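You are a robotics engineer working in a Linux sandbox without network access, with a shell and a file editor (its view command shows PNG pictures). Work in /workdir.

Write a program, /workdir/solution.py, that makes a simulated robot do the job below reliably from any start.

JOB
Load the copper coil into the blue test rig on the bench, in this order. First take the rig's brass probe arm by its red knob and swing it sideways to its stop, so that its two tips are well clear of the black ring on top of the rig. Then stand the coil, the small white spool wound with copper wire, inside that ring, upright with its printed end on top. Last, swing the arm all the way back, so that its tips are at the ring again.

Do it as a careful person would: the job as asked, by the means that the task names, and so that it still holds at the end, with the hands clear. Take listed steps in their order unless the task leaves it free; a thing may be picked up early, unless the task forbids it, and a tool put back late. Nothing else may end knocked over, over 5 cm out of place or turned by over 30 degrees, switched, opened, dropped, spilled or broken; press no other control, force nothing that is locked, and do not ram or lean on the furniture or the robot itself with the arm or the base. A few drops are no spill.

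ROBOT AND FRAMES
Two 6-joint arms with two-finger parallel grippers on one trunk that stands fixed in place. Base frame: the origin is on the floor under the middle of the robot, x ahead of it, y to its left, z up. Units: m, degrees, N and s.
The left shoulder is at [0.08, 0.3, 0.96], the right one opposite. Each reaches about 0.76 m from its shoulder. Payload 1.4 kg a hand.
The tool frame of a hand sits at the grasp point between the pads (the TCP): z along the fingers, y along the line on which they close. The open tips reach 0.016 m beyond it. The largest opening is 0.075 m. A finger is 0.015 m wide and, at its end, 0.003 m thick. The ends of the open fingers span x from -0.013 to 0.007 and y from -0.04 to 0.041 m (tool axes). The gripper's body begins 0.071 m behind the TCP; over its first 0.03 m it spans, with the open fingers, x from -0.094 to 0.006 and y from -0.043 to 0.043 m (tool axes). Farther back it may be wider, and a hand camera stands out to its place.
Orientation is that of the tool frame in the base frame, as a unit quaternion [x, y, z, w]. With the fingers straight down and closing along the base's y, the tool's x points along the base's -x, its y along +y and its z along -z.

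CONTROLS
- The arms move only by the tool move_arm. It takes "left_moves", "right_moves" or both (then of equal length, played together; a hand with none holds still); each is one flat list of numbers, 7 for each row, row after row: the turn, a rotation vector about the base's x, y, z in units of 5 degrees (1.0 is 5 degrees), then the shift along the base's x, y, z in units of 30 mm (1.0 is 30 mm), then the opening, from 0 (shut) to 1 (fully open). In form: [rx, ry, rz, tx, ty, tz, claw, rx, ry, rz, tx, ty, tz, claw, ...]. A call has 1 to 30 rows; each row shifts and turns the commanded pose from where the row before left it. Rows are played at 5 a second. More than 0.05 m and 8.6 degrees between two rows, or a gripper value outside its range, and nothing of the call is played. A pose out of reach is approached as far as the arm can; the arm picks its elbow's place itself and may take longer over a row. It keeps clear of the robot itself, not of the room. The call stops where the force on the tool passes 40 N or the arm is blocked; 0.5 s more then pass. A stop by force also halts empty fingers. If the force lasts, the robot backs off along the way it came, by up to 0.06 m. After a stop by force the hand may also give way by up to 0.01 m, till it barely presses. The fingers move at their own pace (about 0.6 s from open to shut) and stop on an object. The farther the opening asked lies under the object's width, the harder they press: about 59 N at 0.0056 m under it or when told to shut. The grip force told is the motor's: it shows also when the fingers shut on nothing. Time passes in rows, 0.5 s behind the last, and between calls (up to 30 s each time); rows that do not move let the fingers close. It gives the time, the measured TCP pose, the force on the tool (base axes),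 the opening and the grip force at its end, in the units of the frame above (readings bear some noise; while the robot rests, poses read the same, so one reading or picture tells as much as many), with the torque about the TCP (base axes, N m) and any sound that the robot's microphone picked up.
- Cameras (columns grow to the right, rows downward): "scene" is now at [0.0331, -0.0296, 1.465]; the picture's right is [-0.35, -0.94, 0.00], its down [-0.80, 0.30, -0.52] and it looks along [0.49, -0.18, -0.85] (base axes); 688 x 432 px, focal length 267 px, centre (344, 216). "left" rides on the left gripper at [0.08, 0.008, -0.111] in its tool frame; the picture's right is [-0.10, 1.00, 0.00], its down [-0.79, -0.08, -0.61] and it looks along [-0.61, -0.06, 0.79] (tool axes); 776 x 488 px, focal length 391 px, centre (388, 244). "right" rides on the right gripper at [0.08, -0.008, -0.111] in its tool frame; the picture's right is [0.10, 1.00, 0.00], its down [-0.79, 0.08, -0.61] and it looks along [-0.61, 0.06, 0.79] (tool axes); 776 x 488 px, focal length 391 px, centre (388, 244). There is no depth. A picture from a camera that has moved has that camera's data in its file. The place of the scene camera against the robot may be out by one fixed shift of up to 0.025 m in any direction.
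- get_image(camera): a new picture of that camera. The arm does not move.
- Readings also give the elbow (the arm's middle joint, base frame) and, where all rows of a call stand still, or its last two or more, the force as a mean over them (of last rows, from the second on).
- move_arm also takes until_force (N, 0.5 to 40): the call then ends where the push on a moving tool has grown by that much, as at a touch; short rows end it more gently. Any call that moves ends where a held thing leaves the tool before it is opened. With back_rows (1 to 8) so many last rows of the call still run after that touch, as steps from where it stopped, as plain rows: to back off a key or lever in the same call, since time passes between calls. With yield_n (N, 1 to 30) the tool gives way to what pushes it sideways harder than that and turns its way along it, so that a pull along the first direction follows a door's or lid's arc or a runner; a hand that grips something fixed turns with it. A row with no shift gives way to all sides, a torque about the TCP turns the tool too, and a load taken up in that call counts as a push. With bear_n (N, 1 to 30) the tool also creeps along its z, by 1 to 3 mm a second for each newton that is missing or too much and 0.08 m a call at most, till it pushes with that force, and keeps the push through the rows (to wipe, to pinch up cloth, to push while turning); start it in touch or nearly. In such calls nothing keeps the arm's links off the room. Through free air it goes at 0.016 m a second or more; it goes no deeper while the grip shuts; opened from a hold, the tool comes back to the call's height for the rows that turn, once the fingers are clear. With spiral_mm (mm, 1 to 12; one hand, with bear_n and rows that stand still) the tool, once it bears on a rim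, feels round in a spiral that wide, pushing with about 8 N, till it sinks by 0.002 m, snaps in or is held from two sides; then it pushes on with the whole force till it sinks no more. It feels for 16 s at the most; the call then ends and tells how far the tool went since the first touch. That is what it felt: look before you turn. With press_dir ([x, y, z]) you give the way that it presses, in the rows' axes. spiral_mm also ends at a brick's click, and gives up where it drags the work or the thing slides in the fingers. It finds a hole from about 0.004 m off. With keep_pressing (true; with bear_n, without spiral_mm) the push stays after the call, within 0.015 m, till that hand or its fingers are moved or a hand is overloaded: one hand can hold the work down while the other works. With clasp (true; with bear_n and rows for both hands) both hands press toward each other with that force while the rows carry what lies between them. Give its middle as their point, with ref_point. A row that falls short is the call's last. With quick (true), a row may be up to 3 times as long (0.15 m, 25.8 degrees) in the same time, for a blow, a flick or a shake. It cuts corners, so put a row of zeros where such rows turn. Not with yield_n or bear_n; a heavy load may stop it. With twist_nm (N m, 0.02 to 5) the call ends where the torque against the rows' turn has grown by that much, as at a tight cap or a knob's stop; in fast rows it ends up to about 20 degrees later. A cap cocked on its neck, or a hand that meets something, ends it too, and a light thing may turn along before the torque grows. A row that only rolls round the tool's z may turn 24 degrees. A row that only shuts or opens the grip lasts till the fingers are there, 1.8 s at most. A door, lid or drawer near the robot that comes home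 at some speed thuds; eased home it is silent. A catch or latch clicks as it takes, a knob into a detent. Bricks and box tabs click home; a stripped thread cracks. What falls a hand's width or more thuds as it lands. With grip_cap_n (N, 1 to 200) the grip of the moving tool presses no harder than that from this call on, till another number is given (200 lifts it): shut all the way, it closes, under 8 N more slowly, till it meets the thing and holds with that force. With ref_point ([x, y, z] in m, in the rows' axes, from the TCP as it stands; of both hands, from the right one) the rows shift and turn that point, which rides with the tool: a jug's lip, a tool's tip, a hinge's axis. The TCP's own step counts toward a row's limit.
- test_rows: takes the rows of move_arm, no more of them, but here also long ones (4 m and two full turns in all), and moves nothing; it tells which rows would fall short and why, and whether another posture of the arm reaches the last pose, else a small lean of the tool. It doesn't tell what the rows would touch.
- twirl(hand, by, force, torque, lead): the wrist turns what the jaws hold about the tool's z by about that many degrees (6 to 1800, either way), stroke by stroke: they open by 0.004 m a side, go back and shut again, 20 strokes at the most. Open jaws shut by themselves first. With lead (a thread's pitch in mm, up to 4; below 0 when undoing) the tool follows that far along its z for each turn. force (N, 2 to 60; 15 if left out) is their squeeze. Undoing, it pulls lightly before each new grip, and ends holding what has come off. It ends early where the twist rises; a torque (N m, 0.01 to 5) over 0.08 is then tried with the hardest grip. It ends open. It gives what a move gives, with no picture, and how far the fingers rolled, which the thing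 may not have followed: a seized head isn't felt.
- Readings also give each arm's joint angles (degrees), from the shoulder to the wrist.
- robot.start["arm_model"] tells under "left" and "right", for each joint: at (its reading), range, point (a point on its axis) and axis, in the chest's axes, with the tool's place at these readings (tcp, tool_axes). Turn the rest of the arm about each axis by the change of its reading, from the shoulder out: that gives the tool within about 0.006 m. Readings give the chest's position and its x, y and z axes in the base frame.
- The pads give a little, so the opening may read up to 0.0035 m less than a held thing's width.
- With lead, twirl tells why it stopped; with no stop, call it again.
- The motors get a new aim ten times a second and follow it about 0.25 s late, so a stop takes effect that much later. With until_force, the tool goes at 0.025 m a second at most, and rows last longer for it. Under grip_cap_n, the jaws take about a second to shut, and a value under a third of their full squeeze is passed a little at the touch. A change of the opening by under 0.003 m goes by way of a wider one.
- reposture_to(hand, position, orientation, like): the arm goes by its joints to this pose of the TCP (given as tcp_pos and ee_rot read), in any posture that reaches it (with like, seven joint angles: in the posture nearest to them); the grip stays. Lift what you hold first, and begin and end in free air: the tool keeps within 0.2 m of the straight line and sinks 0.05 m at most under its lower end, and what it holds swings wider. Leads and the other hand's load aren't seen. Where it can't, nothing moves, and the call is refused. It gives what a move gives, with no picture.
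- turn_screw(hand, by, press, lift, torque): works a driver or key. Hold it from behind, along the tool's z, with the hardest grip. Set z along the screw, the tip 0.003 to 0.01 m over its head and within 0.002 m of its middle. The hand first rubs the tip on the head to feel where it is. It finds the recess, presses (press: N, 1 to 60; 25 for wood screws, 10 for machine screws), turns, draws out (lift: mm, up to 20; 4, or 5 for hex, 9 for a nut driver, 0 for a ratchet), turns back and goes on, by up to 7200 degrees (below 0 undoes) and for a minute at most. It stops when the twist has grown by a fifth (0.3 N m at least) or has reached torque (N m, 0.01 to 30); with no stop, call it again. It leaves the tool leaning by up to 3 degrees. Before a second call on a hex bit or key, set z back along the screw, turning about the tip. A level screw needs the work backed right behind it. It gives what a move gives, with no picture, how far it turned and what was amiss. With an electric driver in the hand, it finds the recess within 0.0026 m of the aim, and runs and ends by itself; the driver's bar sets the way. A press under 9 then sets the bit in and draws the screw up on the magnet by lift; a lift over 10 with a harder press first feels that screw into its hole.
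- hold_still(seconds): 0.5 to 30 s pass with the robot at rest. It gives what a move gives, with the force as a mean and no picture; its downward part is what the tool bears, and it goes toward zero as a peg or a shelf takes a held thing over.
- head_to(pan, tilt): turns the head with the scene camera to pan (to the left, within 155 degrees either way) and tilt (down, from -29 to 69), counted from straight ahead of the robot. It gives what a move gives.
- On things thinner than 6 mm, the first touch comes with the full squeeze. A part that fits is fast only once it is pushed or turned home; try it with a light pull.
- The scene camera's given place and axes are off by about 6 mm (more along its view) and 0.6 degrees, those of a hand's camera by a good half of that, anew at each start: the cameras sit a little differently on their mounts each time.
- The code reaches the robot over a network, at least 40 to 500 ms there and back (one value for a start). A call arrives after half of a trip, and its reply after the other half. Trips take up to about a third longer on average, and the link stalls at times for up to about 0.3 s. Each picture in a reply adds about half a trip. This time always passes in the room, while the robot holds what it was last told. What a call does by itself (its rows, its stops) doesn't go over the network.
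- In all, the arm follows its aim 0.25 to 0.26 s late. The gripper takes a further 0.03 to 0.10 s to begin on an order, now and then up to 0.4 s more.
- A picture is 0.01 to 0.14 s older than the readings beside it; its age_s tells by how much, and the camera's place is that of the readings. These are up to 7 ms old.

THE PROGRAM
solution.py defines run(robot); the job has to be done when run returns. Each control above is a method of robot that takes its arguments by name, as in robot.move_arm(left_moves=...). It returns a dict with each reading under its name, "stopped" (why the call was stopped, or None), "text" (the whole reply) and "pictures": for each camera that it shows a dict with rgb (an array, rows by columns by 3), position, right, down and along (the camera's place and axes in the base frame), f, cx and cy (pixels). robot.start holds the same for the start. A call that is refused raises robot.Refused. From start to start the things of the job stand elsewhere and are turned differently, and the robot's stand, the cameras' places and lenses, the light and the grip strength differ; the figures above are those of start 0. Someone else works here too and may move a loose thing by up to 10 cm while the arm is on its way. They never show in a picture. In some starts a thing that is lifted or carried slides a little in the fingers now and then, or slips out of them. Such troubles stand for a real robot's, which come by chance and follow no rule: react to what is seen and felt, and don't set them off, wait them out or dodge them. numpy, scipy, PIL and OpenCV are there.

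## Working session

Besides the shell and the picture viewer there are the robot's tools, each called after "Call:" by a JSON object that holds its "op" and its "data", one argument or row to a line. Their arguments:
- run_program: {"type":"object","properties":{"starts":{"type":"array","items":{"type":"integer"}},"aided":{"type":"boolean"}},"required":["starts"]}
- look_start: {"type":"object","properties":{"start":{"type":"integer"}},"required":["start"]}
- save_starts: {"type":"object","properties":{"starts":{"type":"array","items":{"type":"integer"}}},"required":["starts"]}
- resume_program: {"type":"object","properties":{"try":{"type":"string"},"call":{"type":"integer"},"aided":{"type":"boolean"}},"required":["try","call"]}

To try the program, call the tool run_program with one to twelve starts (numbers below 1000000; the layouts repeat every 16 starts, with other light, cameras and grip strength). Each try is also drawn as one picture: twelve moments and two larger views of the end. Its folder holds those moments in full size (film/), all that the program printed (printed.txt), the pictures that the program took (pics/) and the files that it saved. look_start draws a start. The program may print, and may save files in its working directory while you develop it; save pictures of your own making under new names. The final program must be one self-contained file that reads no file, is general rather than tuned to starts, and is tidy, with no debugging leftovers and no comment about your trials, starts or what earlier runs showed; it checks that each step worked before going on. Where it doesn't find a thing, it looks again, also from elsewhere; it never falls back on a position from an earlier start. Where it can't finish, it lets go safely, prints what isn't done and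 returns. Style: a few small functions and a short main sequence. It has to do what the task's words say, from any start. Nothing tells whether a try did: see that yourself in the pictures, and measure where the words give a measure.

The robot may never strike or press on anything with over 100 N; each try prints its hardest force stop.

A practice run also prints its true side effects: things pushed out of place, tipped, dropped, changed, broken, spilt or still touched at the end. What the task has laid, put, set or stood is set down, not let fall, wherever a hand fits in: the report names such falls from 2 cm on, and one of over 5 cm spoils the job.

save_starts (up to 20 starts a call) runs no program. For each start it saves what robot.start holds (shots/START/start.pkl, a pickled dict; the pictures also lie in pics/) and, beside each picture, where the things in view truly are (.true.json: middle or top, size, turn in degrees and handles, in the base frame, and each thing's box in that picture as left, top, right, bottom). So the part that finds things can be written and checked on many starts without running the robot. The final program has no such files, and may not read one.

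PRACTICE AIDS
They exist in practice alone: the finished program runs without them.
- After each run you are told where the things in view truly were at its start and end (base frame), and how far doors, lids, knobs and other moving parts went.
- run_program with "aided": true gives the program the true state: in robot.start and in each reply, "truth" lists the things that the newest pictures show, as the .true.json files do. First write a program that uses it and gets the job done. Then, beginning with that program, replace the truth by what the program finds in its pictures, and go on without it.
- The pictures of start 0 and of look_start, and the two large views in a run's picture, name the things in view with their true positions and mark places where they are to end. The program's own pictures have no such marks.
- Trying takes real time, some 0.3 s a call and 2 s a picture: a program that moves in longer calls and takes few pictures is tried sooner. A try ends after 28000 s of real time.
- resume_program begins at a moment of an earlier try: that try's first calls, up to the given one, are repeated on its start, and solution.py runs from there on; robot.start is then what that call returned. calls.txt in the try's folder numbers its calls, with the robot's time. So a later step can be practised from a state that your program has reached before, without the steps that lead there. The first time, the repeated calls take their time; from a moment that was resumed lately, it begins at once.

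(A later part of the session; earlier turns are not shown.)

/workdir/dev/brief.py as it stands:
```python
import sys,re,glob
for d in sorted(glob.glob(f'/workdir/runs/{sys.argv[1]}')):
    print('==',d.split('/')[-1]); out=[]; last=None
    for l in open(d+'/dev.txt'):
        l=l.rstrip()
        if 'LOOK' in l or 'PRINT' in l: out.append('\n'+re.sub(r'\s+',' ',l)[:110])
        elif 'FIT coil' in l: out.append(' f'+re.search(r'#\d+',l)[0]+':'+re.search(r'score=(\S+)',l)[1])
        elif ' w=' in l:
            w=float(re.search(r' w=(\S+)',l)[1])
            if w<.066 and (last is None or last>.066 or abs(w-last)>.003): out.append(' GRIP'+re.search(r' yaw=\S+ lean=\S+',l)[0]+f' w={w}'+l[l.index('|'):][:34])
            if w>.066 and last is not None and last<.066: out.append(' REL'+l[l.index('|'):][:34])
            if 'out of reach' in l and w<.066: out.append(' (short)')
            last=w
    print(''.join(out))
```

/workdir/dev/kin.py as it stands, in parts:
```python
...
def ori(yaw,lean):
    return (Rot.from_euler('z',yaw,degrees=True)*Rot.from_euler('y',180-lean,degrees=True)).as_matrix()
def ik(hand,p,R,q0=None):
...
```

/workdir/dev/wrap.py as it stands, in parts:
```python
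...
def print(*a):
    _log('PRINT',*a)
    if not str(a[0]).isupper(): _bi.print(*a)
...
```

Call:
{"op": "run_program", "data": {
  "starts": [0,4,7,13,14],
  "aided": true
}}

```text
start 0: the program ran to its end; ended at 153 s after 99 calls; force stops 0; side effects: none; picture: runs/016_start0/film.png
truly, at the start (base frame, m): driver test rig contact arm middle [0.527, -0.15, 0.969], turned to 60.0 degrees (shut 0.0, open 60.0); inductor coil middle [0.366, 0.086, 0.874], turned 83.0 degrees; driver test rig cradle top [0.55, 0.0, 0.935], turned -90.0 degrees; coil winder crank middle [0.34, -0.515, 0.956], turned to 0.0 degrees (shut 0.0, open 360.0); capacitor middle [0.33, 0.26, 0.874], turned -90.0 degrees; capacitor middle [0.33, 0.355, 0.872], turned -90.0 degrees; coil winder reset button middle [0.371, -0.435, 0.89], slid to -0.0 (shut 0.0, open 0.004); coil winder chuck middle [0.435, -0.49, 0.995], turned to 0.0 degrees (shut 0.0, open 360.0); power resistor middle [0.33, 0.45, 0.867], turned -90.0 degrees; component meter power switch middle [0.508, 0.322, 0.895], turned to -25.0 degrees (shut -25.0, open 25.0); woofer middle [0.39, -0.26, 0.895], turned -90.0 degrees; sleeved lead middle [0.33, 0.609, 0.865], turned -90.0 degrees; sleeved lead middle [0.37, 0.609, 0.865], turned -90.0 degrees; coil winder supply spool middle [0.6, -0.49, 0.943], turned to 0.0 degrees (shut 0.0, open 360.0); driver test rig sweep button middle [0.421, -0.07, 0.893], slid to -0.0 (shut 0.0, open 0.004); crossover drawer middle [0.454, -0.66, 0.73], slid to 0.0 (shut 0.0, open 0.38)
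truly, at the end (base frame, m): driver test rig contact arm middle [0.527, -0.15, 0.969], turned to 60.0 degrees (shut 0.0, open 60.0); inductor coil middle [0.55, -0.001, 0.949], turned 15.0 degrees; driver test rig cradle top [0.55, 0.0, 0.935], turned -90.0 degrees; coil winder chuck middle [0.435, -0.49, 0.995], turned to 0.0 degrees (shut 0.0, open 360.0); coil winder crank middle [0.34, -0.515, 0.956], turned to 0.0 degrees (shut 0.0, open 360.0); coil winder reset button middle [0.371, -0.435, 0.89], slid to -0.0 (shut 0.0, open 0.004); woofer middle [0.39, -0.26, 0.895], turned -90.0 degrees; capacitor middle [0.33, 0.355, 0.872], turned -90.0 degrees; capacitor middle [0.33, 0.26, 0.874], turned -90.0 degrees; power resistor middle [0.33, 0.45, 0.867], turned -90.0 degrees; component meter range dial middle [0.51, 0.38, 0.9], turned to 0.0 degrees (shut 0.0, open 120.0); component meter power switch middle [0.508, 0.322, 0.895], turned to -25.0 degrees (shut -25.0, open 25.0); coil winder supply spool middle [0.6, -0.49, 0.943], turned to 0.0 degrees (shut 0.0, open 360.0); woofer middle [0.59, -0.26, 0.895], turned -90.0 degrees; driver test rig power switch middle [0.418, -0.11, 0.888], turned to -25.0 degrees (shut -25.0, open 25.0); sleeved lead middle [0.33, 0.609, 0.865], turned -90.0 degrees
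truly, parts that move: driver test rig contact arm turns from 0 (shut) to 60 (open) degrees: 60 at the start, -0 to 60 on the way, 60 at the end; coil winder crank turns from 0 (shut) to 360 (open) degrees: 0 at the start, 0 to 0 on the way, 0 at the end; coil winder reset button slides from 0 (shut) to 4 (open) mm: -0 at the start, -0 to -0 on the way, -0 at the end; coil winder chuck turns from 0 (shut) to 360 (open) degrees: 0 at the start, 0 to 0 on the way, 0 at the end; component meter power switch turns from -25 (shut) to 25 (open) degrees: -25 at the start, -25 to -25 on the way, -25 at the end; coil winder supply spool turns from 0 (shut) to 360 (open) degrees: 0 at the start, 0 to 0 on the way, 0 at the end; driver test rig sweep button slides from 0 (shut) to 4 (open) mm: -0 at the start, -0 to -0 on the way, -0 at the end; crossover drawer slides from 0 (shut) to 380 (open) mm: 0 at the start, 0 to 0 on the way, 0 at the end

start 4: the program ran to its end; ended at 269 s after 127 calls; force stops 0; side effects: none; picture: runs/016_start4/film.png
truly, at the start (base frame, m): driver test rig contact arm middle [0.577, -0.15, 0.969], turned to 60.0 degrees (shut 0.0, open 60.0); inductor coil middle [0.426, -0.056, 0.874], turned -175.0 degrees; driver test rig cradle top [0.6, 0.0, 0.935], turned -90.0 degrees; capacitor middle [0.38, 0.26, 0.874], turned -90.0 degrees; capacitor middle [0.38, 0.355, 0.872], turned -90.0 degrees; power resistor middle [0.38, 0.45, 0.867], turned -90.0 degrees; coil winder crank middle [0.39, -0.515, 0.956], turned to 0.0 degrees (shut 0.0, open 360.0); woofer middle [0.44, -0.26, 0.895], turned -90.0 degrees; coil winder chuck middle [0.485, -0.49, 0.995], turned to 0.0 degrees (shut 0.0, open 360.0); component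 meter power switch middle [0.558, 0.322, 0.895], turned to -25.0 degrees (shut -25.0, open 25.0); sleeved lead middle [0.38, 0.609, 0.865], turned -90.0 degrees; driver test rig power switch middle [0.468, -0.11, 0.888], turned to -25.0 degrees (shut -25.0, open 25.0); driver test rig sweep button middle [0.471, -0.07, 0.893], slid to -0.0 (shut 0.0, open 0.004); woofer middle [0.64, -0.26, 0.895], turned -90.0 degrees; coil winder supply spool middle [0.65, -0.49, 0.943], turned to 0.0 degrees (shut 0.0, open 360.0); crossover drawer middle [0.504, -0.66, 0.73], slid to 0.0 (shut 0.0, open 0.38)
truly, at the end (base frame, m): driver test rig contact arm middle [0.554, -0.11, 0.969], turned to -0.0 degrees (shut 0.0, open 60.0); inductor coil middle [0.388, -0.149, 0.874], turned -166.0 degrees; driver test rig cradle top [0.6, 0.0, 0.935], turned -90.0 degrees; coil winder crank middle [0.39, -0.515, 0.956], turned to 0.0 degrees (shut 0.0, open 360.0); coil winder chuck middle [0.485, -0.49, 0.995], turned to 0.0 degrees (shut 0.0, open 360.0); capacitor middle [0.38, 0.355, 0.872], turned -90.0 degrees; woofer middle [0.44, -0.26, 0.895], turned -90.0 degrees; coil winder reset button middle [0.421, -0.435, 0.89], slid to -0.0 (shut 0.0, open 0.004); capacitor middle [0.38, 0.26, 0.874], turned -90.0 degrees; power resistor middle [0.38, 0.45, 0.867], turned -90.0 degrees; component meter range dial middle [0.56, 0.38, 0.9], turned to 0.0 degrees (shut 0.0, open 120.0); component meter power switch middle [0.558, 0.322, 0.895], turned to -25.0 degrees (shut -25.0, open 25.0); sleeved lead middle [0.38, 0.609, 0.865], turned -90.0 degrees; driver test rig power switch middle [0.468, -0.11, 0.888], turned to -25.0 degrees (shut -25.0, open 25.0); sleeved lead middle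 [0.42, 0.609, 0.865], turned -90.0 degrees; woofer middle [0.64, -0.26, 0.895], turned -90.0 degrees
truly, parts that move: driver test rig contact arm turns from 0 (shut) to 60 (open) degrees: 60 at the start, -0 to 60 on the way, -0 at the end; coil winder crank turns from 0 (shut) to 360 (open) degrees: 0 at the start, 0 to 0 on the way, 0 at the end; coil winder chuck turns from 0 (shut) to 360 (open) degrees: 0 at the start, 0 to 0 on the way, 0 at the end; component meter power switch turns from -25 (shut) to 25 (open) degrees: -25 at the start, -25 to -25 on the way, -25 at the end; driver test rig power switch turns from -25 (shut) to 25 (open) degrees: -25 at the start, -25 to -25 on the way, -25 at the end; driver test rig sweep button slides from 0 (shut) to 4 (open) mm: -0 at the start, -0 to -0 on the way, -0 at the end; coil winder supply spool turns from 0 (shut) to 360 (open) degrees: 0 at the start, 0 to 0 on the way, 0 at the end; crossover drawer slides from 0 (shut) to 380 (open) mm: 0 at the start, 0 to 0 on the way, 0 at the end
Trying again: the hand camera does not see the coil.
Trying again: the left hand does not get to its place.
Trying again: the left hand does not get to its place.
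Trying again: the left hand does not get to its place.
Trying again: the left hand does not get to its place.
Trying again: the left hand does not get to its place.
Trying again: the left hand does not get to its place.
Trying again: the left hand does not get to its place.
Trying again: the left hand does not get to its place.
Trying again: the left hand does not get to its place.
Trying again: the left hand does not get to its place.
Gave up: the left hand does not get to its place. Not done: stand the coil in the ring, swing the probe arm back.

start 7: the program ran to its end; ended at 163 s after 98 calls; force stops 0; side effects: none; picture: runs/016_start7/film.png
truly, at the start (base frame, m): driver test rig contact arm middle [0.577, -0.05, 0.969], turned to 60.0 degrees (shut 0.0, open 60.0); inductor coil middle [0.373, 0.102, 0.874], turned -132.0 degrees; driver test rig cradle top [0.6, 0.1, 0.935], turned -90.0 degrees; capacitor middle [0.38, 0.36, 0.874], turned -90.0 degrees; coil winder crank middle [0.39, -0.415, 0.956], turned to 0.0 degrees (shut 0.0, open 360.0); capacitor middle [0.38, 0.455, 0.872], turned -90.0 degrees; woofer middle [0.44, -0.16, 0.895], turned -90.0 degrees; coil winder chuck middle [0.485, -0.39, 0.995], turned to 0.0 degrees (shut 0.0, open 360.0); power resistor middle [0.38, 0.55, 0.867], turned -90.0 degrees; driver test rig sweep button middle [0.471, 0.03, 0.893], slid to -0.0 (shut 0.0, open 0.004); driver test rig power switch middle [0.468, -0.01, 0.888], turned to -25.0 degrees (shut -25.0, open 25.0); hand tool drawer middle [0.504, 0.08, 0.73], slid to 0.0 (shut 0.0, open 0.38); coil winder supply spool middle [0.65, -0.39, 0.943], turned to 0.0 degrees (shut 0.0, open 360.0); crossover drawer middle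 [0.504, -0.56, 0.73], slid to 0.0 (shut 0.0, open 0.38); woofer middle [0.64, -0.16, 0.895], turned -90.0 degrees; empty bobbin middle [0.66, -0.53, 0.874], turned 0.0 degrees
truly, at the end (base frame, m): driver test rig contact arm middle [0.577, -0.05, 0.969], turned to 60.0 degrees (shut 0.0, open 60.0); inductor coil middle [0.597, 0.102, 0.949], turned -175.0 degrees; driver test rig cradle top [0.6, 0.1, 0.935], turned -90.0 degrees; coil winder crank middle [0.39, -0.415, 0.956], turned to 0.0 degrees (shut 0.0, open 360.0); coil winder chuck middle [0.485, -0.39, 0.995], turned to 0.0 degrees (shut 0.0, open 360.0); coil winder reset button middle [0.421, -0.335, 0.89], slid to -0.0 (shut 0.0, open 0.004); capacitor middle [0.38, 0.36, 0.874], turned -90.0 degrees; capacitor middle [0.38, 0.455, 0.872], turned -90.0 degrees; woofer middle [0.44, -0.16, 0.895], turned -90.0 degrees; power resistor middle [0.38, 0.55, 0.867], turned -90.0 degrees; component meter power switch middle [0.558, 0.422, 0.895], turned to -25.0 degrees (shut -25.0, open 25.0); component meter range dial middle [0.56, 0.48, 0.9], turned to 0.0 degrees (shut 0.0, open 120.0); coil winder supply spool middle [0.65, -0.39, 0.943], turned to 0.0 degrees (shut 0.0, open 360.0); empty bobbin middle [0.58, -0.53, 0.874], turned 0.0 degrees; driver test rig sweep button middle [0.471, 0.03, 0.893], slid to -0.0 (shut 0.0, open 0.004); woofer middle [0.64, -0.16, 0.895], turned -90.0 degrees
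truly, parts that move: driver test rig contact arm turns from 0 (shut) to 60 (open) degrees: 60 at the start, -0 to 60 on the way, 60 at the end; coil winder crank turns from 0 (shut) to 360 (open) degrees: 0 at the start, 0 to 0 on the way, 0 at the end; coil winder chuck turns from 0 (shut) to 360 (open) degrees: 0 at the start, 0 to 0 on the way, 0 at the end; driver test rig sweep button slides from 0 (shut) to 4 (open) mm: -0 at the start, -0 to -0 on the way, -0 at the end; driver test rig power switch turns from -25 (shut) to 25 (open) degrees: -25 at the start, -25 to -25 on the way, -25 at the end; hand tool drawer slides from 0 (shut) to 380 (open) mm: 0 at the start, 0 to 0 on the way, 0 at the end; coil winder supply spool turns from 0 (shut) to 360 (open) degrees: 0 at the start, 0 to 0 on the way, 0 at the end; crossover drawer slides from 0 (shut) to 380 (open) mm: 0 at the start, 0 to 0 on the way, 0 at the end

start 13: the program ran to its end; ended at 204 s after 149 calls; force stops 0; side effects: test coil tipped; picture: runs/016_start13/film.png
truly, at the start (base frame, m): driver test rig contact arm middle [0.577, -0.15, 0.969], turned to 60.0 degrees (shut 0.0, open 60.0); inductor coil middle [0.42, -0.055, 0.874], turned 111.0 degrees; driver test rig cradle top [0.6, 0.0, 0.935], turned -90.0 degrees; capacitor middle [0.38, 0.26, 0.874], turned -90.0 degrees; capacitor middle [0.38, 0.355, 0.872], turned -90.0 degrees; power resistor middle [0.38, 0.45, 0.867], turned -90.0 degrees; coil winder crank middle [0.39, -0.515, 0.956], turned to 0.0 degrees (shut 0.0, open 360.0); woofer middle [0.44, -0.26, 0.895], turned -90.0 degrees; coil winder chuck middle [0.485, -0.49, 0.995], turned to 0.0 degrees (shut 0.0, open 360.0);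 component meter power switch middle [0.558, 0.322, 0.895], turned to -25.0 degrees (shut -25.0, open 25.0); component meter range dial middle [0.56, 0.38, 0.9], turned to 0.0 degrees (shut 0.0, open 120.0); driver test rig power switch middle [0.468, -0.11, 0.888], turned to -25.0 degrees (shut -25.0, open 25.0); driver test rig sweep button middle [0.471, -0.07, 0.893], slid to -0.0 (shut 0.0, open 0.004); woofer middle [0.64, -0.26, 0.895], turned -90.0 degrees; coil winder supply spool middle [0.65, -0.49, 0.943], turned to 0.0 degrees (shut 0.0, open 360.0); crossover drawer middle [0.504, -0.66, 0.73], slid to 0.0 (shut 0.0, open 0.38)
truly, at the end (base frame, m): driver test rig contact arm middle [0.554, -0.11, 0.969], turned to -0.0 degrees (shut 0.0, open 60.0); inductor coil middle [0.506, 0.038, 0.963], turned 68.0 degrees; driver test rig cradle top [0.6, 0.0, 0.935], turned -90.0 degrees; coil winder crank middle [0.39, -0.515, 0.956], turned to 0.0 degrees (shut 0.0, open 360.0); coil winder chuck middle [0.485, -0.49, 0.995], turned to 0.0 degrees (shut 0.0, open 360.0); capacitor middle [0.38, 0.355, 0.872], turned -90.0 degrees; coil winder reset button middle [0.421, -0.435, 0.89], slid to -0.0 (shut 0.0, open 0.004); woofer middle [0.44, -0.26, 0.895], turned -90.0 degrees; capacitor middle [0.38, 0.26, 0.874], turned -90.0 degrees; power resistor middle [0.38, 0.45, 0.867], turned -90.0 degrees; component meter range dial middle [0.56, 0.38, 0.9], turned to 0.0 degrees (shut 0.0, open 120.0); component meter power switch middle [0.558, 0.322, 0.895], turned to -25.0 degrees (shut -25.0, open 25.0); sleeved lead middle [0.38, 0.609, 0.865], turned -90.0 degrees; sleeved lead middle [0.42, 0.609, 0.865], turned -90.0 degrees; driver test rig power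 switch middle [0.468, -0.11, 0.888], turned to -25.0 degrees (shut -25.0, open 25.0); coil winder supply spool middle [0.65, -0.49, 0.943], turned to 0.0 degrees (shut 0.0, open 360.0)
truly, parts that move: driver test rig contact arm turns from 0 (shut) to 60 (open) degrees: 60 at the start, -0 to 60 on the way, -0 at the end; coil winder crank turns from 0 (shut) to 360 (open) degrees: 0 at the start, 0 to 0 on the way, 0 at the end; coil winder chuck turns from 0 (shut) to 360 (open) degrees: 0 at the start, 0 to 0 on the way, 0 at the end; component meter power switch turns from -25 (shut) to 25 (open) degrees: -25 at the start, -25 to -25 on the way, -25 at the end; component meter range dial turns from 0 (shut) to 120 (open) degrees: 0 at the start, 0 to 0 on the way, 0 at the end; driver test rig power switch turns from -25 (shut) to 25 (open) degrees: -25 at the start, -25 to -25 on the way, -25 at the end; driver test rig sweep button slides from 0 (shut) to 4 (open) mm: -0 at the start, -0 to -0 on the way, -0 at the end; coil winder supply spool turns from 0 (shut) to 360 (open) degrees: 0 at the start, 0 to 0 on the way, 0 at the end
Trying again: the left hand does not get to its place.
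Trying again: the left hand does not get to its place.
Trying again: the left hand does not get to its place.
Trying again: the left hand does not get to its place.
Trying again: the left hand does not get to its place.
Trying again: the left hand does not get to its place.
Trying again: the left hand does not get to its place.
Trying again: the left hand does not get to its place.
Trying again: the left hand does not get to its place.
Trying again: the left hand does not get to its place.
Trying again: the left hand does not get to its place.
Gave up: the left hand does not get to its place. Not done: stand the coil in the ring, swing the probe arm back.

start 14: the program ran to its end; ended at 220 s after 145 calls; force stops 0; side effects: none; picture: runs/016_start14/film.png
truly, at the start (base frame, m): driver test rig contact arm middle [0.527, -0.2, 0.969], turned to 60.0 degrees (shut 0.0, open 60.0); inductor coil middle [0.355, -0.11, 0.874], turned 129.0 degrees; driver test rig cradle top [0.55, -0.05, 0.935], turned -90.0 degrees; capacitor middle [0.33, 0.305, 0.872], turned -90.0 degrees; coil winder crank middle [0.34, -0.565, 0.956], turned to 0.0 degrees (shut 0.0, open 360.0); capacitor middle [0.33, 0.21, 0.874], turned -90.0 degrees; power resistor middle [0.33, 0.4, 0.867], turned -90.0 degrees; coil winder reset button middle [0.371, -0.485, 0.89], slid to -0.0 (shut 0.0, open 0.004); coil winder chuck middle [0.435, -0.54, 0.995], turned to 0.0 degrees (shut 0.0, open 360.0); component meter range dial middle [0.51, 0.33, 0.9], turned to 0.0 degrees (shut 0.0, open 120.0); component meter power switch middle [0.508, 0.272, 0.895], turned to -25.0 degrees (shut -25.0, open 25.0); woofer middle [0.39, -0.31, 0.895], turned -90.0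 degrees; sleeved lead middle [0.33, 0.559, 0.865], turned -90.0 degrees; sleeved lead middle [0.37, 0.559, 0.865], turned -90.0 degrees; coil winder supply spool middle [0.6, -0.54, 0.943], turned to 0.0 degrees (shut 0.0, open 360.0); driver test rig power switch middle [0.418, -0.16, 0.888], turned to -25.0 degrees (shut -25.0, open 25.0)
truly, at the end (base frame, m): driver test rig contact arm middle [0.504, -0.16, 0.969], turned to -0.0 degrees (shut 0.0, open 60.0); inductor coil middle [0.514, -0.026, 0.961], turned 141.0 degrees; driver test rig cradle top [0.55, -0.05, 0.935], turned -90.0 degrees; woofer middle [0.39, -0.31, 0.895], turned -90.0 degrees; capacitor middle [0.33, 0.305, 0.872], turned -90.0 degrees; power resistor middle [0.33, 0.4, 0.867], turned -90.0 degrees; coil winder chuck middle [0.435, -0.54, 0.995], turned to 0.0 degrees (shut 0.0, open 360.0); coil winder crank middle [0.34, -0.565, 0.956], turned to 0.0 degrees (shut 0.0, open 360.0); coil winder reset button middle [0.371, -0.485, 0.89], slid to -0.0 (shut 0.0, open 0.004); capacitor middle [0.33, 0.21, 0.874], turned -90.0 degrees; component meter range dial middle [0.51, 0.33, 0.9], turned to 0.0 degrees (shut 0.0, open 120.0); component meter power switch middle [0.508, 0.272, 0.895], turned to -25.0 degrees (shut -25.0, open 25.0); sleeved lead middle [0.33, 0.559, 0.865], turned -90.0 degrees; sleeved lead middle [0.37, 0.559, 0.865], turned -90.0 degrees; driver test rig power switch middle [0.418, -0.16, 0.888], turned to -25.0 degrees (shut -25.0, open 25.0); woofer middle [0.59, -0.31, 0.895], turned -90.0 degrees
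truly, parts that move: driver test rig contact arm turns from 0 (shut) to 60 (open) degrees: 60 at the start, -0 to 60 on the way, -0 at the end; coil winder crank turns from 0 (shut) to 360 (open) degrees: 0 at the start, 0 to 0 on the way, 0 at the end; coil winder reset button slides from 0 (shut) to 4 (open) mm: -0 at the start, -0 to -0 on the way, -0 at the end; coil winder chuck turns from 0 (shut) to 360 (open) degrees: 0 at the start, 0 to 0 on the way, 0 at the end; component meter range dial turns from 0 (shut) to 120 (open) degrees: 0 at the start, 0 to 0 on the way, 0 at the end; component meter power switch turns from -25 (shut) to 25 (open) degrees: -25 at the start, -25 to -25 on the way, -25 at the end; coil winder supply spool turns from 0 (shut) to 360 (open) degrees: 0 at the start, 0 to 0 on the way, 0 at the end; driver test rig power switch turns from -25 (shut) to 25 (open) degrees: -25 at the start, -25 to -25 on the way, -25 at the end
Trying again: the right hand does not get to its place.
Trying again: the right hand does not get to its place.
Trying again: the right hand does not get to its place.
Trying again: the right hand does not get to its place.
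Trying again: the right hand does not get to its place.
Trying again: the right hand does not get to its place.
Trying again: the right hand does not get to its place.
Trying again: the right hand does not get to its place.
Trying again: the right hand does not get to its place.
Trying again: the right hand does not get to its place.
Trying again: the right hand does not get to its place.
Gave up: the right hand does not get to its place. Not done: stand the coil in the ring, swing the probe arm back.
```

```bash
cd /workdir; for s in 4 13 14; do echo "== $s"; grep -m1 -B9 "PRINT Trying again: the .* hand does not" runs/016_start$s/dev.txt | sed 's/left hand out of reach, approached as far as the arm can://; s/right hand out of reach, approached as far as the arm can://; s/(1 is at the shoulder)//' | cut -c1-230; done; python3 dev/brief.py '016_start[07]' | cut -c1-300
```

```text
== 4
PRINT Trying again: the hand camera does not see the coil.
   PEAK ring at=[596, 6, 940] score=0.69 second=0.16 | [388, -149, 874] t0 y-166.0 a-0
   PEAK coil at=[386, -142, 888] score=0.95 second=0.21 | [388, -149, 874] t0 y-166.0 a-0
42 t=92.7 l n=18 p=[353, -82, 1039] yaw=0 lean=33 F=[-2, 6, -3] w=0.075 | [388, -149, 874] t0 y-166.0 a-0  row 17 (row 17: joint 4 at its end ; short by 0.029 m and 1.0 degrees)
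43 t=93.8 l n=3 p=[354, -86, 1037] yaw=0 lean=33 F=[-4, 8, -4] w=0.075 | [388, -149, 874] t0 y-166.0 a-0  row 1 (row 1: joint 4 at its end ; short by 0.018 m and 1.0 degrees)
44 t=95.4 l n=3 p=[348, -31, 1043] yaw=-0 lean=35 F=[5, -8, 4] w=0.075 | [388, -149, 874] t0 y-166.0 a-0
45 t=97.0 l n=2 p=[349, -31, 1042] yaw=-0 lean=35 F=[2, -5, 2] w=0.0678 | [388, -149, 874] t0 y-166.0 a-0
46 t=98.2 l n=1 p=[348, -29, 1046] yaw=-0 lean=35 F=[-2, 3, -3] w=0.0678 | [388, -149, 874] t0 y-166.0 a-0
47 t=101.9 l n=14 p=[331, 360, 1119] yaw=0 lean=50 F=[1, -3, -1] w=0.075 | [388, -149, 874] t0 y-166.0 a-0
PRINT Trying again: the left hand does not get to its place.
== 13
53 t=74.3 l n=14 p=[332, 362, 1123] yaw=0 lean=50 F=[3, -1, 0] w=0.075 | [506, 38, 963] t90 y68.0 a-0
   PEAK ring at=[606, 10, 940] score=0.54 second=0.18 | [506, 38, 963] t90 y68.0 a-0
   PEAK coil at=[526, 46, 963] score=0.75 second=0.19 | [506, 38, 963] t90 y68.0 a-0
56 t=78.8 l n=12 p=[471, 90, 1109] yaw=-1 lean=34 F=[3, -2, 4] w=0.075 | [506, 38, 963] t90 y68.0 a-0  row 11 (row 11: joint 4 at its end ; short by 0.022 m and 1.0 degrees)
57 t=79.6 l n=2 p=[471, 90, 1104] yaw=-1 lean=34 F=[2, 1, 1] w=0.075 | [506, 38, 963] t90 y68.0 a-0  row 1 (row 1: joint 4 at its end ; short by 0.025 m and 2.0 degrees)
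58 t=80.5 l n=2 p=[450, 135, 1108] yaw=-1 lean=37 F=[2, -2, 2] w=0.075 | [506, 38, 963] t90 y68.0 a-0
59 t=81.5 l n=2 p=[450, 134, 1110] yaw=-1 lean=37 F=[2, -2, 0] w=0.0682 | [506, 38, 963] t90 y68.0 a-0
60 t=82.3 l n=1 p=[450, 134, 1110] yaw=-1 lean=37 F=[2, -1, 1] w=0.0682 | [506, 38, 963] t90 y68.0 a-0
61 t=84.7 l n=9 p=[332, 361, 1126] yaw=-0 lean=51 F=[3, 0, 4] w=0.075 | [506, 38, 963] t90 y68.0 a-0
PRINT Trying again: the left hand does not get to its place.
== 14
49 t=78.4 l n=15 p=[333, 360, 1111] yaw=-0 lean=49 F=[3, -3, -3] w=0.0747 | [514, -26, 961] t0 y141.0 a-0
   PEAK ring at=[544, -40, 940] score=0.58 second=0.16 | [514, -26, 961] t0 y141.0 a-0
   PEAK coil at=[520, -20, 963] score=0.95 second=0.17 | [514, -26, 961] t0 y141.0 a-0
52 t=83.2 r n=13 p=[464, -76, 1107] yaw=1 lean=35 F=[-3, -3, -2] w=0.0747 | [514, -26, 961] t0 y141.0 a-0  row 11 (row 11: joint 4 at its end ; short by 0.004 m and 0.0 degrees)
53 t=84.0 r n=3 p=[463, -74, 1107] yaw=1 lean=34 F=[-2, -1, -1] w=0.0747 | [514, -26, 961] t0 y141.0 a-0  row 1 (row 1: joint 4 at its end ; short by 0.019 m and 2.0 degrees)
54 t=85.3 r n=3 p=[439, -127, 1108] yaw=1 lean=38 F=[5, 5, 5] w=0.0747 | [514, -26, 961] t0 y141.0 a-0
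55 t=86.4 r n=2 p=[439, -127, 1107] yaw=1 lean=38 F=[3, 3, 4] w=0.0687 | [514, -26, 961] t0 y141.0 a-0
56 t=87.3 r n=1 p=[439, -127, 1107] yaw=1 lean=38 F=[4, 2, 2] w=0.0687 | [514, -26, 961] t0 y141.0 a-0
57 t=89.8 r n=9 p=[330, -359, 1126] yaw=-0 lean=51 F=[2, 0, 2] w=0.0747 | [514, -26, 961] t0 y141.0 a-0
PRINT Trying again: the right hand does not get to its place.
== 016_start0
 GRIP yaw=60 lean=45 w=0.02| [366, 86, 874] t0 y83.0 a60 REL| [366, 86, 874] t0 y83.0 a-0 f#6:0.52
 LOOK upright 82 | [366, 86, 874] t0 y83.0 a-0 f#7:0.54 f#8:0.51 f#9:0.81 GRIP yaw=30 lean=45 w=0.055| [366, 86, 874] t0 y83.0 a-0 REL| [463, 42, 949] t0 y38.0 a-0 f#11:0.56
 LOOK upright 35 | [463, 42, 949] t0 y38.0 a-0 f#12:0.59 f#13:0.60 f#14:0.81 GRIP yaw=-8 lean=45 w=0.0542| [463, 41, 949] t0 y38.0 a-0 f#15:0.88 f#17:0.87 f#19:0.89 REL| [550, -1, 949] t0 y15.0 a-0 GRIP yaw=-0 lean=45 w=0.02| [550, -1, 949] t0 y15.0 a0 REL| [550, -1, 949] t0 y15.0 a60
== 016_start7
 GRIP yaw=60 lean=45 w=0.0201| [373, 102, 874] t0 y-132.0 a60 REL| [373, 102, 874] t0 y-132.0 a-0 f#6:0.44
 LOOK upright 225 | [373, 102, 874] t0 y-132.0 a-0 f#7:0.42 f#8:0.46 f#9:0.79 GRIP yaw=10 lean=45 w=0.0547| [373, 102, 874] t0 y-132.0 a-0 REL| [504, 143, 949] t0 y-163.0 a-0 f#11:0.53
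 LOOK upright 194 | [504, 143, 949] t0 y-163.0 a-0 f#12:0.54 f#13:0.53 f#14:0.88 GRIP yaw=-8 lean=45 w=0.0547| [504, 142, 949] t0 y-163.0 a-0 f#15:0.86 f#17:0.85 f#19:0.85 REL| [597, 102, 949] t0 y-175.0 a-0 GRIP yaw=0 lean=44 w=0.0201| [597, 102, 949] t0 y-175.0 a1 REL| [597, 102, 949] t0 y-175.0 a
```

```bash
cd /workdir; cat > dev/t18.py <<'E'
import sys; sys.path.insert(0,'/workdir/dev')
from kin import *
from multiprocessing import Pool
def f(a):
    x,y,z=a; b=np.degrees(np.arctan2(y-.3,x-.06)); D=np.hypot(x-.06,y-.3); s=f'{x:.2f} {y:5.2f} {z:.3f} D={D:.2f} b={b:.0f}:'
    for k in (0,.5,1):
        yaw=k*b; u=np.array([np.cos(np.radians(yaw)),np.sin(np.radians(yaw)),0])
        for h in (.11,.15) if z<.9 else (.11,):
            p=np.array([x,y,z+h])-.03*u
            L=next((l for l in range(15,60,5) if ik('left',p,ori(yaw,l))[1]<1e-3),None); s+=f'  k{k}/h{h}:{L}'
    return s
J=[(x,y,.874) for x,y in ((.33,.2),(.38,.05),(.45,0),(.33,-.1),(.45,-.1),(.39,-.15),(.45,-.2))]+[(x,y,.949) for x,y in ((.45,.15),(.5,.04),(.55,.1),(.55,0),(.6,.1),(.6,0),(.66,0),(.6,-.05))]
with Pool(2) as P:
    for s in P.map(f,J): print(s)
E
time python3 dev/t18.py
```

```text
0.33  0.20 0.874 D=0.29 b=-20:  k0/h0.11:15  k0/h0.15:15  k0.5/h0.11:15  k0.5/h0.15:15  k1/h0.11:15  k1/h0.15:15
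0.38  0.05 0.874 D=0.41 b=-38:  k0/h0.11:15  k0/h0.15:15  k0.5/h0.11:15  k0.5/h0.15:15  k1/h0.11:15  k1/h0.15:15
0.45  0.00 0.874 D=0.49 b=-38:  k0/h0.11:15  k0/h0.15:25  k0.5/h0.11:15  k0.5/h0.15:20  k1/h0.11:15  k1/h0.15:20
0.33 -0.10 0.874 D=0.48 b=-56:  k0/h0.11:20  k0/h0.15:30  k0.5/h0.11:15  k0.5/h0.15:20  k1/h0.11:15  k1/h0.15:20
0.45 -0.10 0.874 D=0.56 b=-46:  k0/h0.11:40  k0/h0.15:45  k0.5/h0.11:30  k0.5/h0.15:35  k1/h0.11:25  k1/h0.15:35
0.39 -0.15 0.874 D=0.56 b=-54:  k0/h0.11:45  k0/h0.15:50  k0.5/h0.11:30  k0.5/h0.15:35  k1/h0.11:25  k1/h0.15:30
0.45 -0.20 0.874 D=0.63 b=-52:  k0/h0.11:None  k0/h0.15:None  k0.5/h0.11:45  k0.5/h0.15:50  k1/h0.11:45  k1/h0.15:50
0.45  0.15 0.949 D=0.42 b=-21:  k0/h0.11:15  k0.5/h0.11:15  k1/h0.11:15
0.50  0.04 0.949 D=0.51 b=-31:  k0/h0.11:35  k0.5/h0.11:30  k1/h0.11:30
0.55  0.10 0.949 D=0.53 b=-22:  k0/h0.11:35  k0.5/h0.11:35  k1/h0.11:30
0.55  0.00 0.949 D=0.57 b=-31:  k0/h0.11:45  k0.5/h0.11:40  k1/h0.11:40
0.60  0.10 0.949 D=0.58 b=-20:  k0/h0.11:45  k0.5/h0.11:40  k1/h0.11:40
0.60  0.00 0.949 D=0.62 b=-29:  k0/h0.11:55  k0.5/h0.11:50  k1/h0.11:50
0.66  0.00 0.949 D=0.67 b=-27:  k0/h0.11:None  k0.5/h0.11:None  k1/h0.11:None
0.60 -0.05 0.949 D=0.64 b=-33:  k0/h0.11:None  k0.5/h0.11:55  k1/h0.11:55
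real	0m21.015s
user	0m37.044s
sys	0m0.191s
```

```bash
cd /workdir; cat > dev/t18.py <<'E'
import sys; sys.path.insert(0,'/workdir/dev')
from kin import *
from multiprocessing import Pool
def f(a):
    x,y,z=a; b=np.degrees(np.arctan2(y-.3,x-.06)); D=np.hypot(x-.06,y-.3); s=f'{x:.2f} {y:5.2f} {z:.3f} D={D:.2f} b={b:.0f}:'
    for k in (.5,1):
        yaw=k*b
        for h in (.112,.15):
            L=next((l for l in range(15,62,3) if ik('left',np.array([x,y,z])-ori(yaw,l)@[.02,0,h],ori(yaw,l))[1]<1e-3),None); s+=f'  k{k}/h{h}:{L}'
    for d in (0,40):
        L=next((l for l in range(15,62,3) if ik('left',np.array([x,y,z+.066]),ori(b+d,l))[1]<1e-3),None); s+=f'  lying{d}:{L}'
    return s
J=[(x,y,.874) for x,y in ((.45,0),(.33,-.1),(.45,-.1),(.39,-.15),(.45,-.2))]+[(x,y,.949) for x,y in ((.45,.15),(.5,.04),(.55,0),(.6,.1),(.6,0),(.66,0),(.6,-.05))]
with Pool(2) as P:
    for s in P.map(f,J): print(s)
E
time python3 dev/t18.py
```

```text
0.45  0.00 0.874 D=0.49 b=-38:  k0.5/h0.112:18  k0.5/h0.15:21  k1/h0.112:18  k1/h0.15:18  lying0:15  lying40:15
0.33 -0.10 0.874 D=0.48 b=-56:  k0.5/h0.112:15  k0.5/h0.15:21  k1/h0.112:15  k1/h0.15:18  lying0:15  lying40:15
0.45 -0.10 0.874 D=0.56 b=-46:  k0.5/h0.112:27  k0.5/h0.15:30  k1/h0.112:27  k1/h0.15:27  lying0:27  lying40:33
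0.39 -0.15 0.874 D=0.56 b=-54:  k0.5/h0.112:27  k0.5/h0.15:30  k1/h0.112:27  k1/h0.15:27  lying0:27  lying40:33
0.45 -0.20 0.874 D=0.63 b=-52:  k0.5/h0.112:39  k0.5/h0.15:39  k1/h0.112:36  k1/h0.15:36  lying0:45  lying40:54
0.45  0.15 0.949 D=0.42 b=-21:  k0.5/h0.112:18  k0.5/h0.15:21  k1/h0.112:18  k1/h0.15:21  lying0:15  lying40:15
0.50  0.04 0.949 D=0.51 b=-31:  k0.5/h0.112:27  k0.5/h0.15:30  k1/h0.112:27  k1/h0.15:30  lying0:27  lying40:30
0.55  0.00 0.949 D=0.57 b=-31:  k0.5/h0.112:36  k0.5/h0.15:36  k1/h0.112:36  k1/h0.15:36  lying0:39  lying40:48
0.60  0.10 0.949 D=0.58 b=-20:  k0.5/h0.112:36  k0.5/h0.15:36  k1/h0.112:36  k1/h0.15:36  lying0:39  lying40:48
0.60  0.00 0.949 D=0.62 b=-29:  k0.5/h0.112:42  k0.5/h0.15:42  k1/h0.112:42  k1/h0.15:42  lying0:48  lying40:57
0.66  0.00 0.949 D=0.67 b=-27:  k0.5/h0.112:48  k0.5/h0.15:48  k1/h0.112:48  k1/h0.15:48  lying0:60  lying40:None
0.60 -0.05 0.949 D=0.64 b=-33:  k0.5/h0.112:45  k0.5/h0.15:45  k1/h0.112:45  k1/h0.15:45  lying0:54  lying40:None
real	0m24.278s
user	0m37.553s
sys	0m0.081s
```

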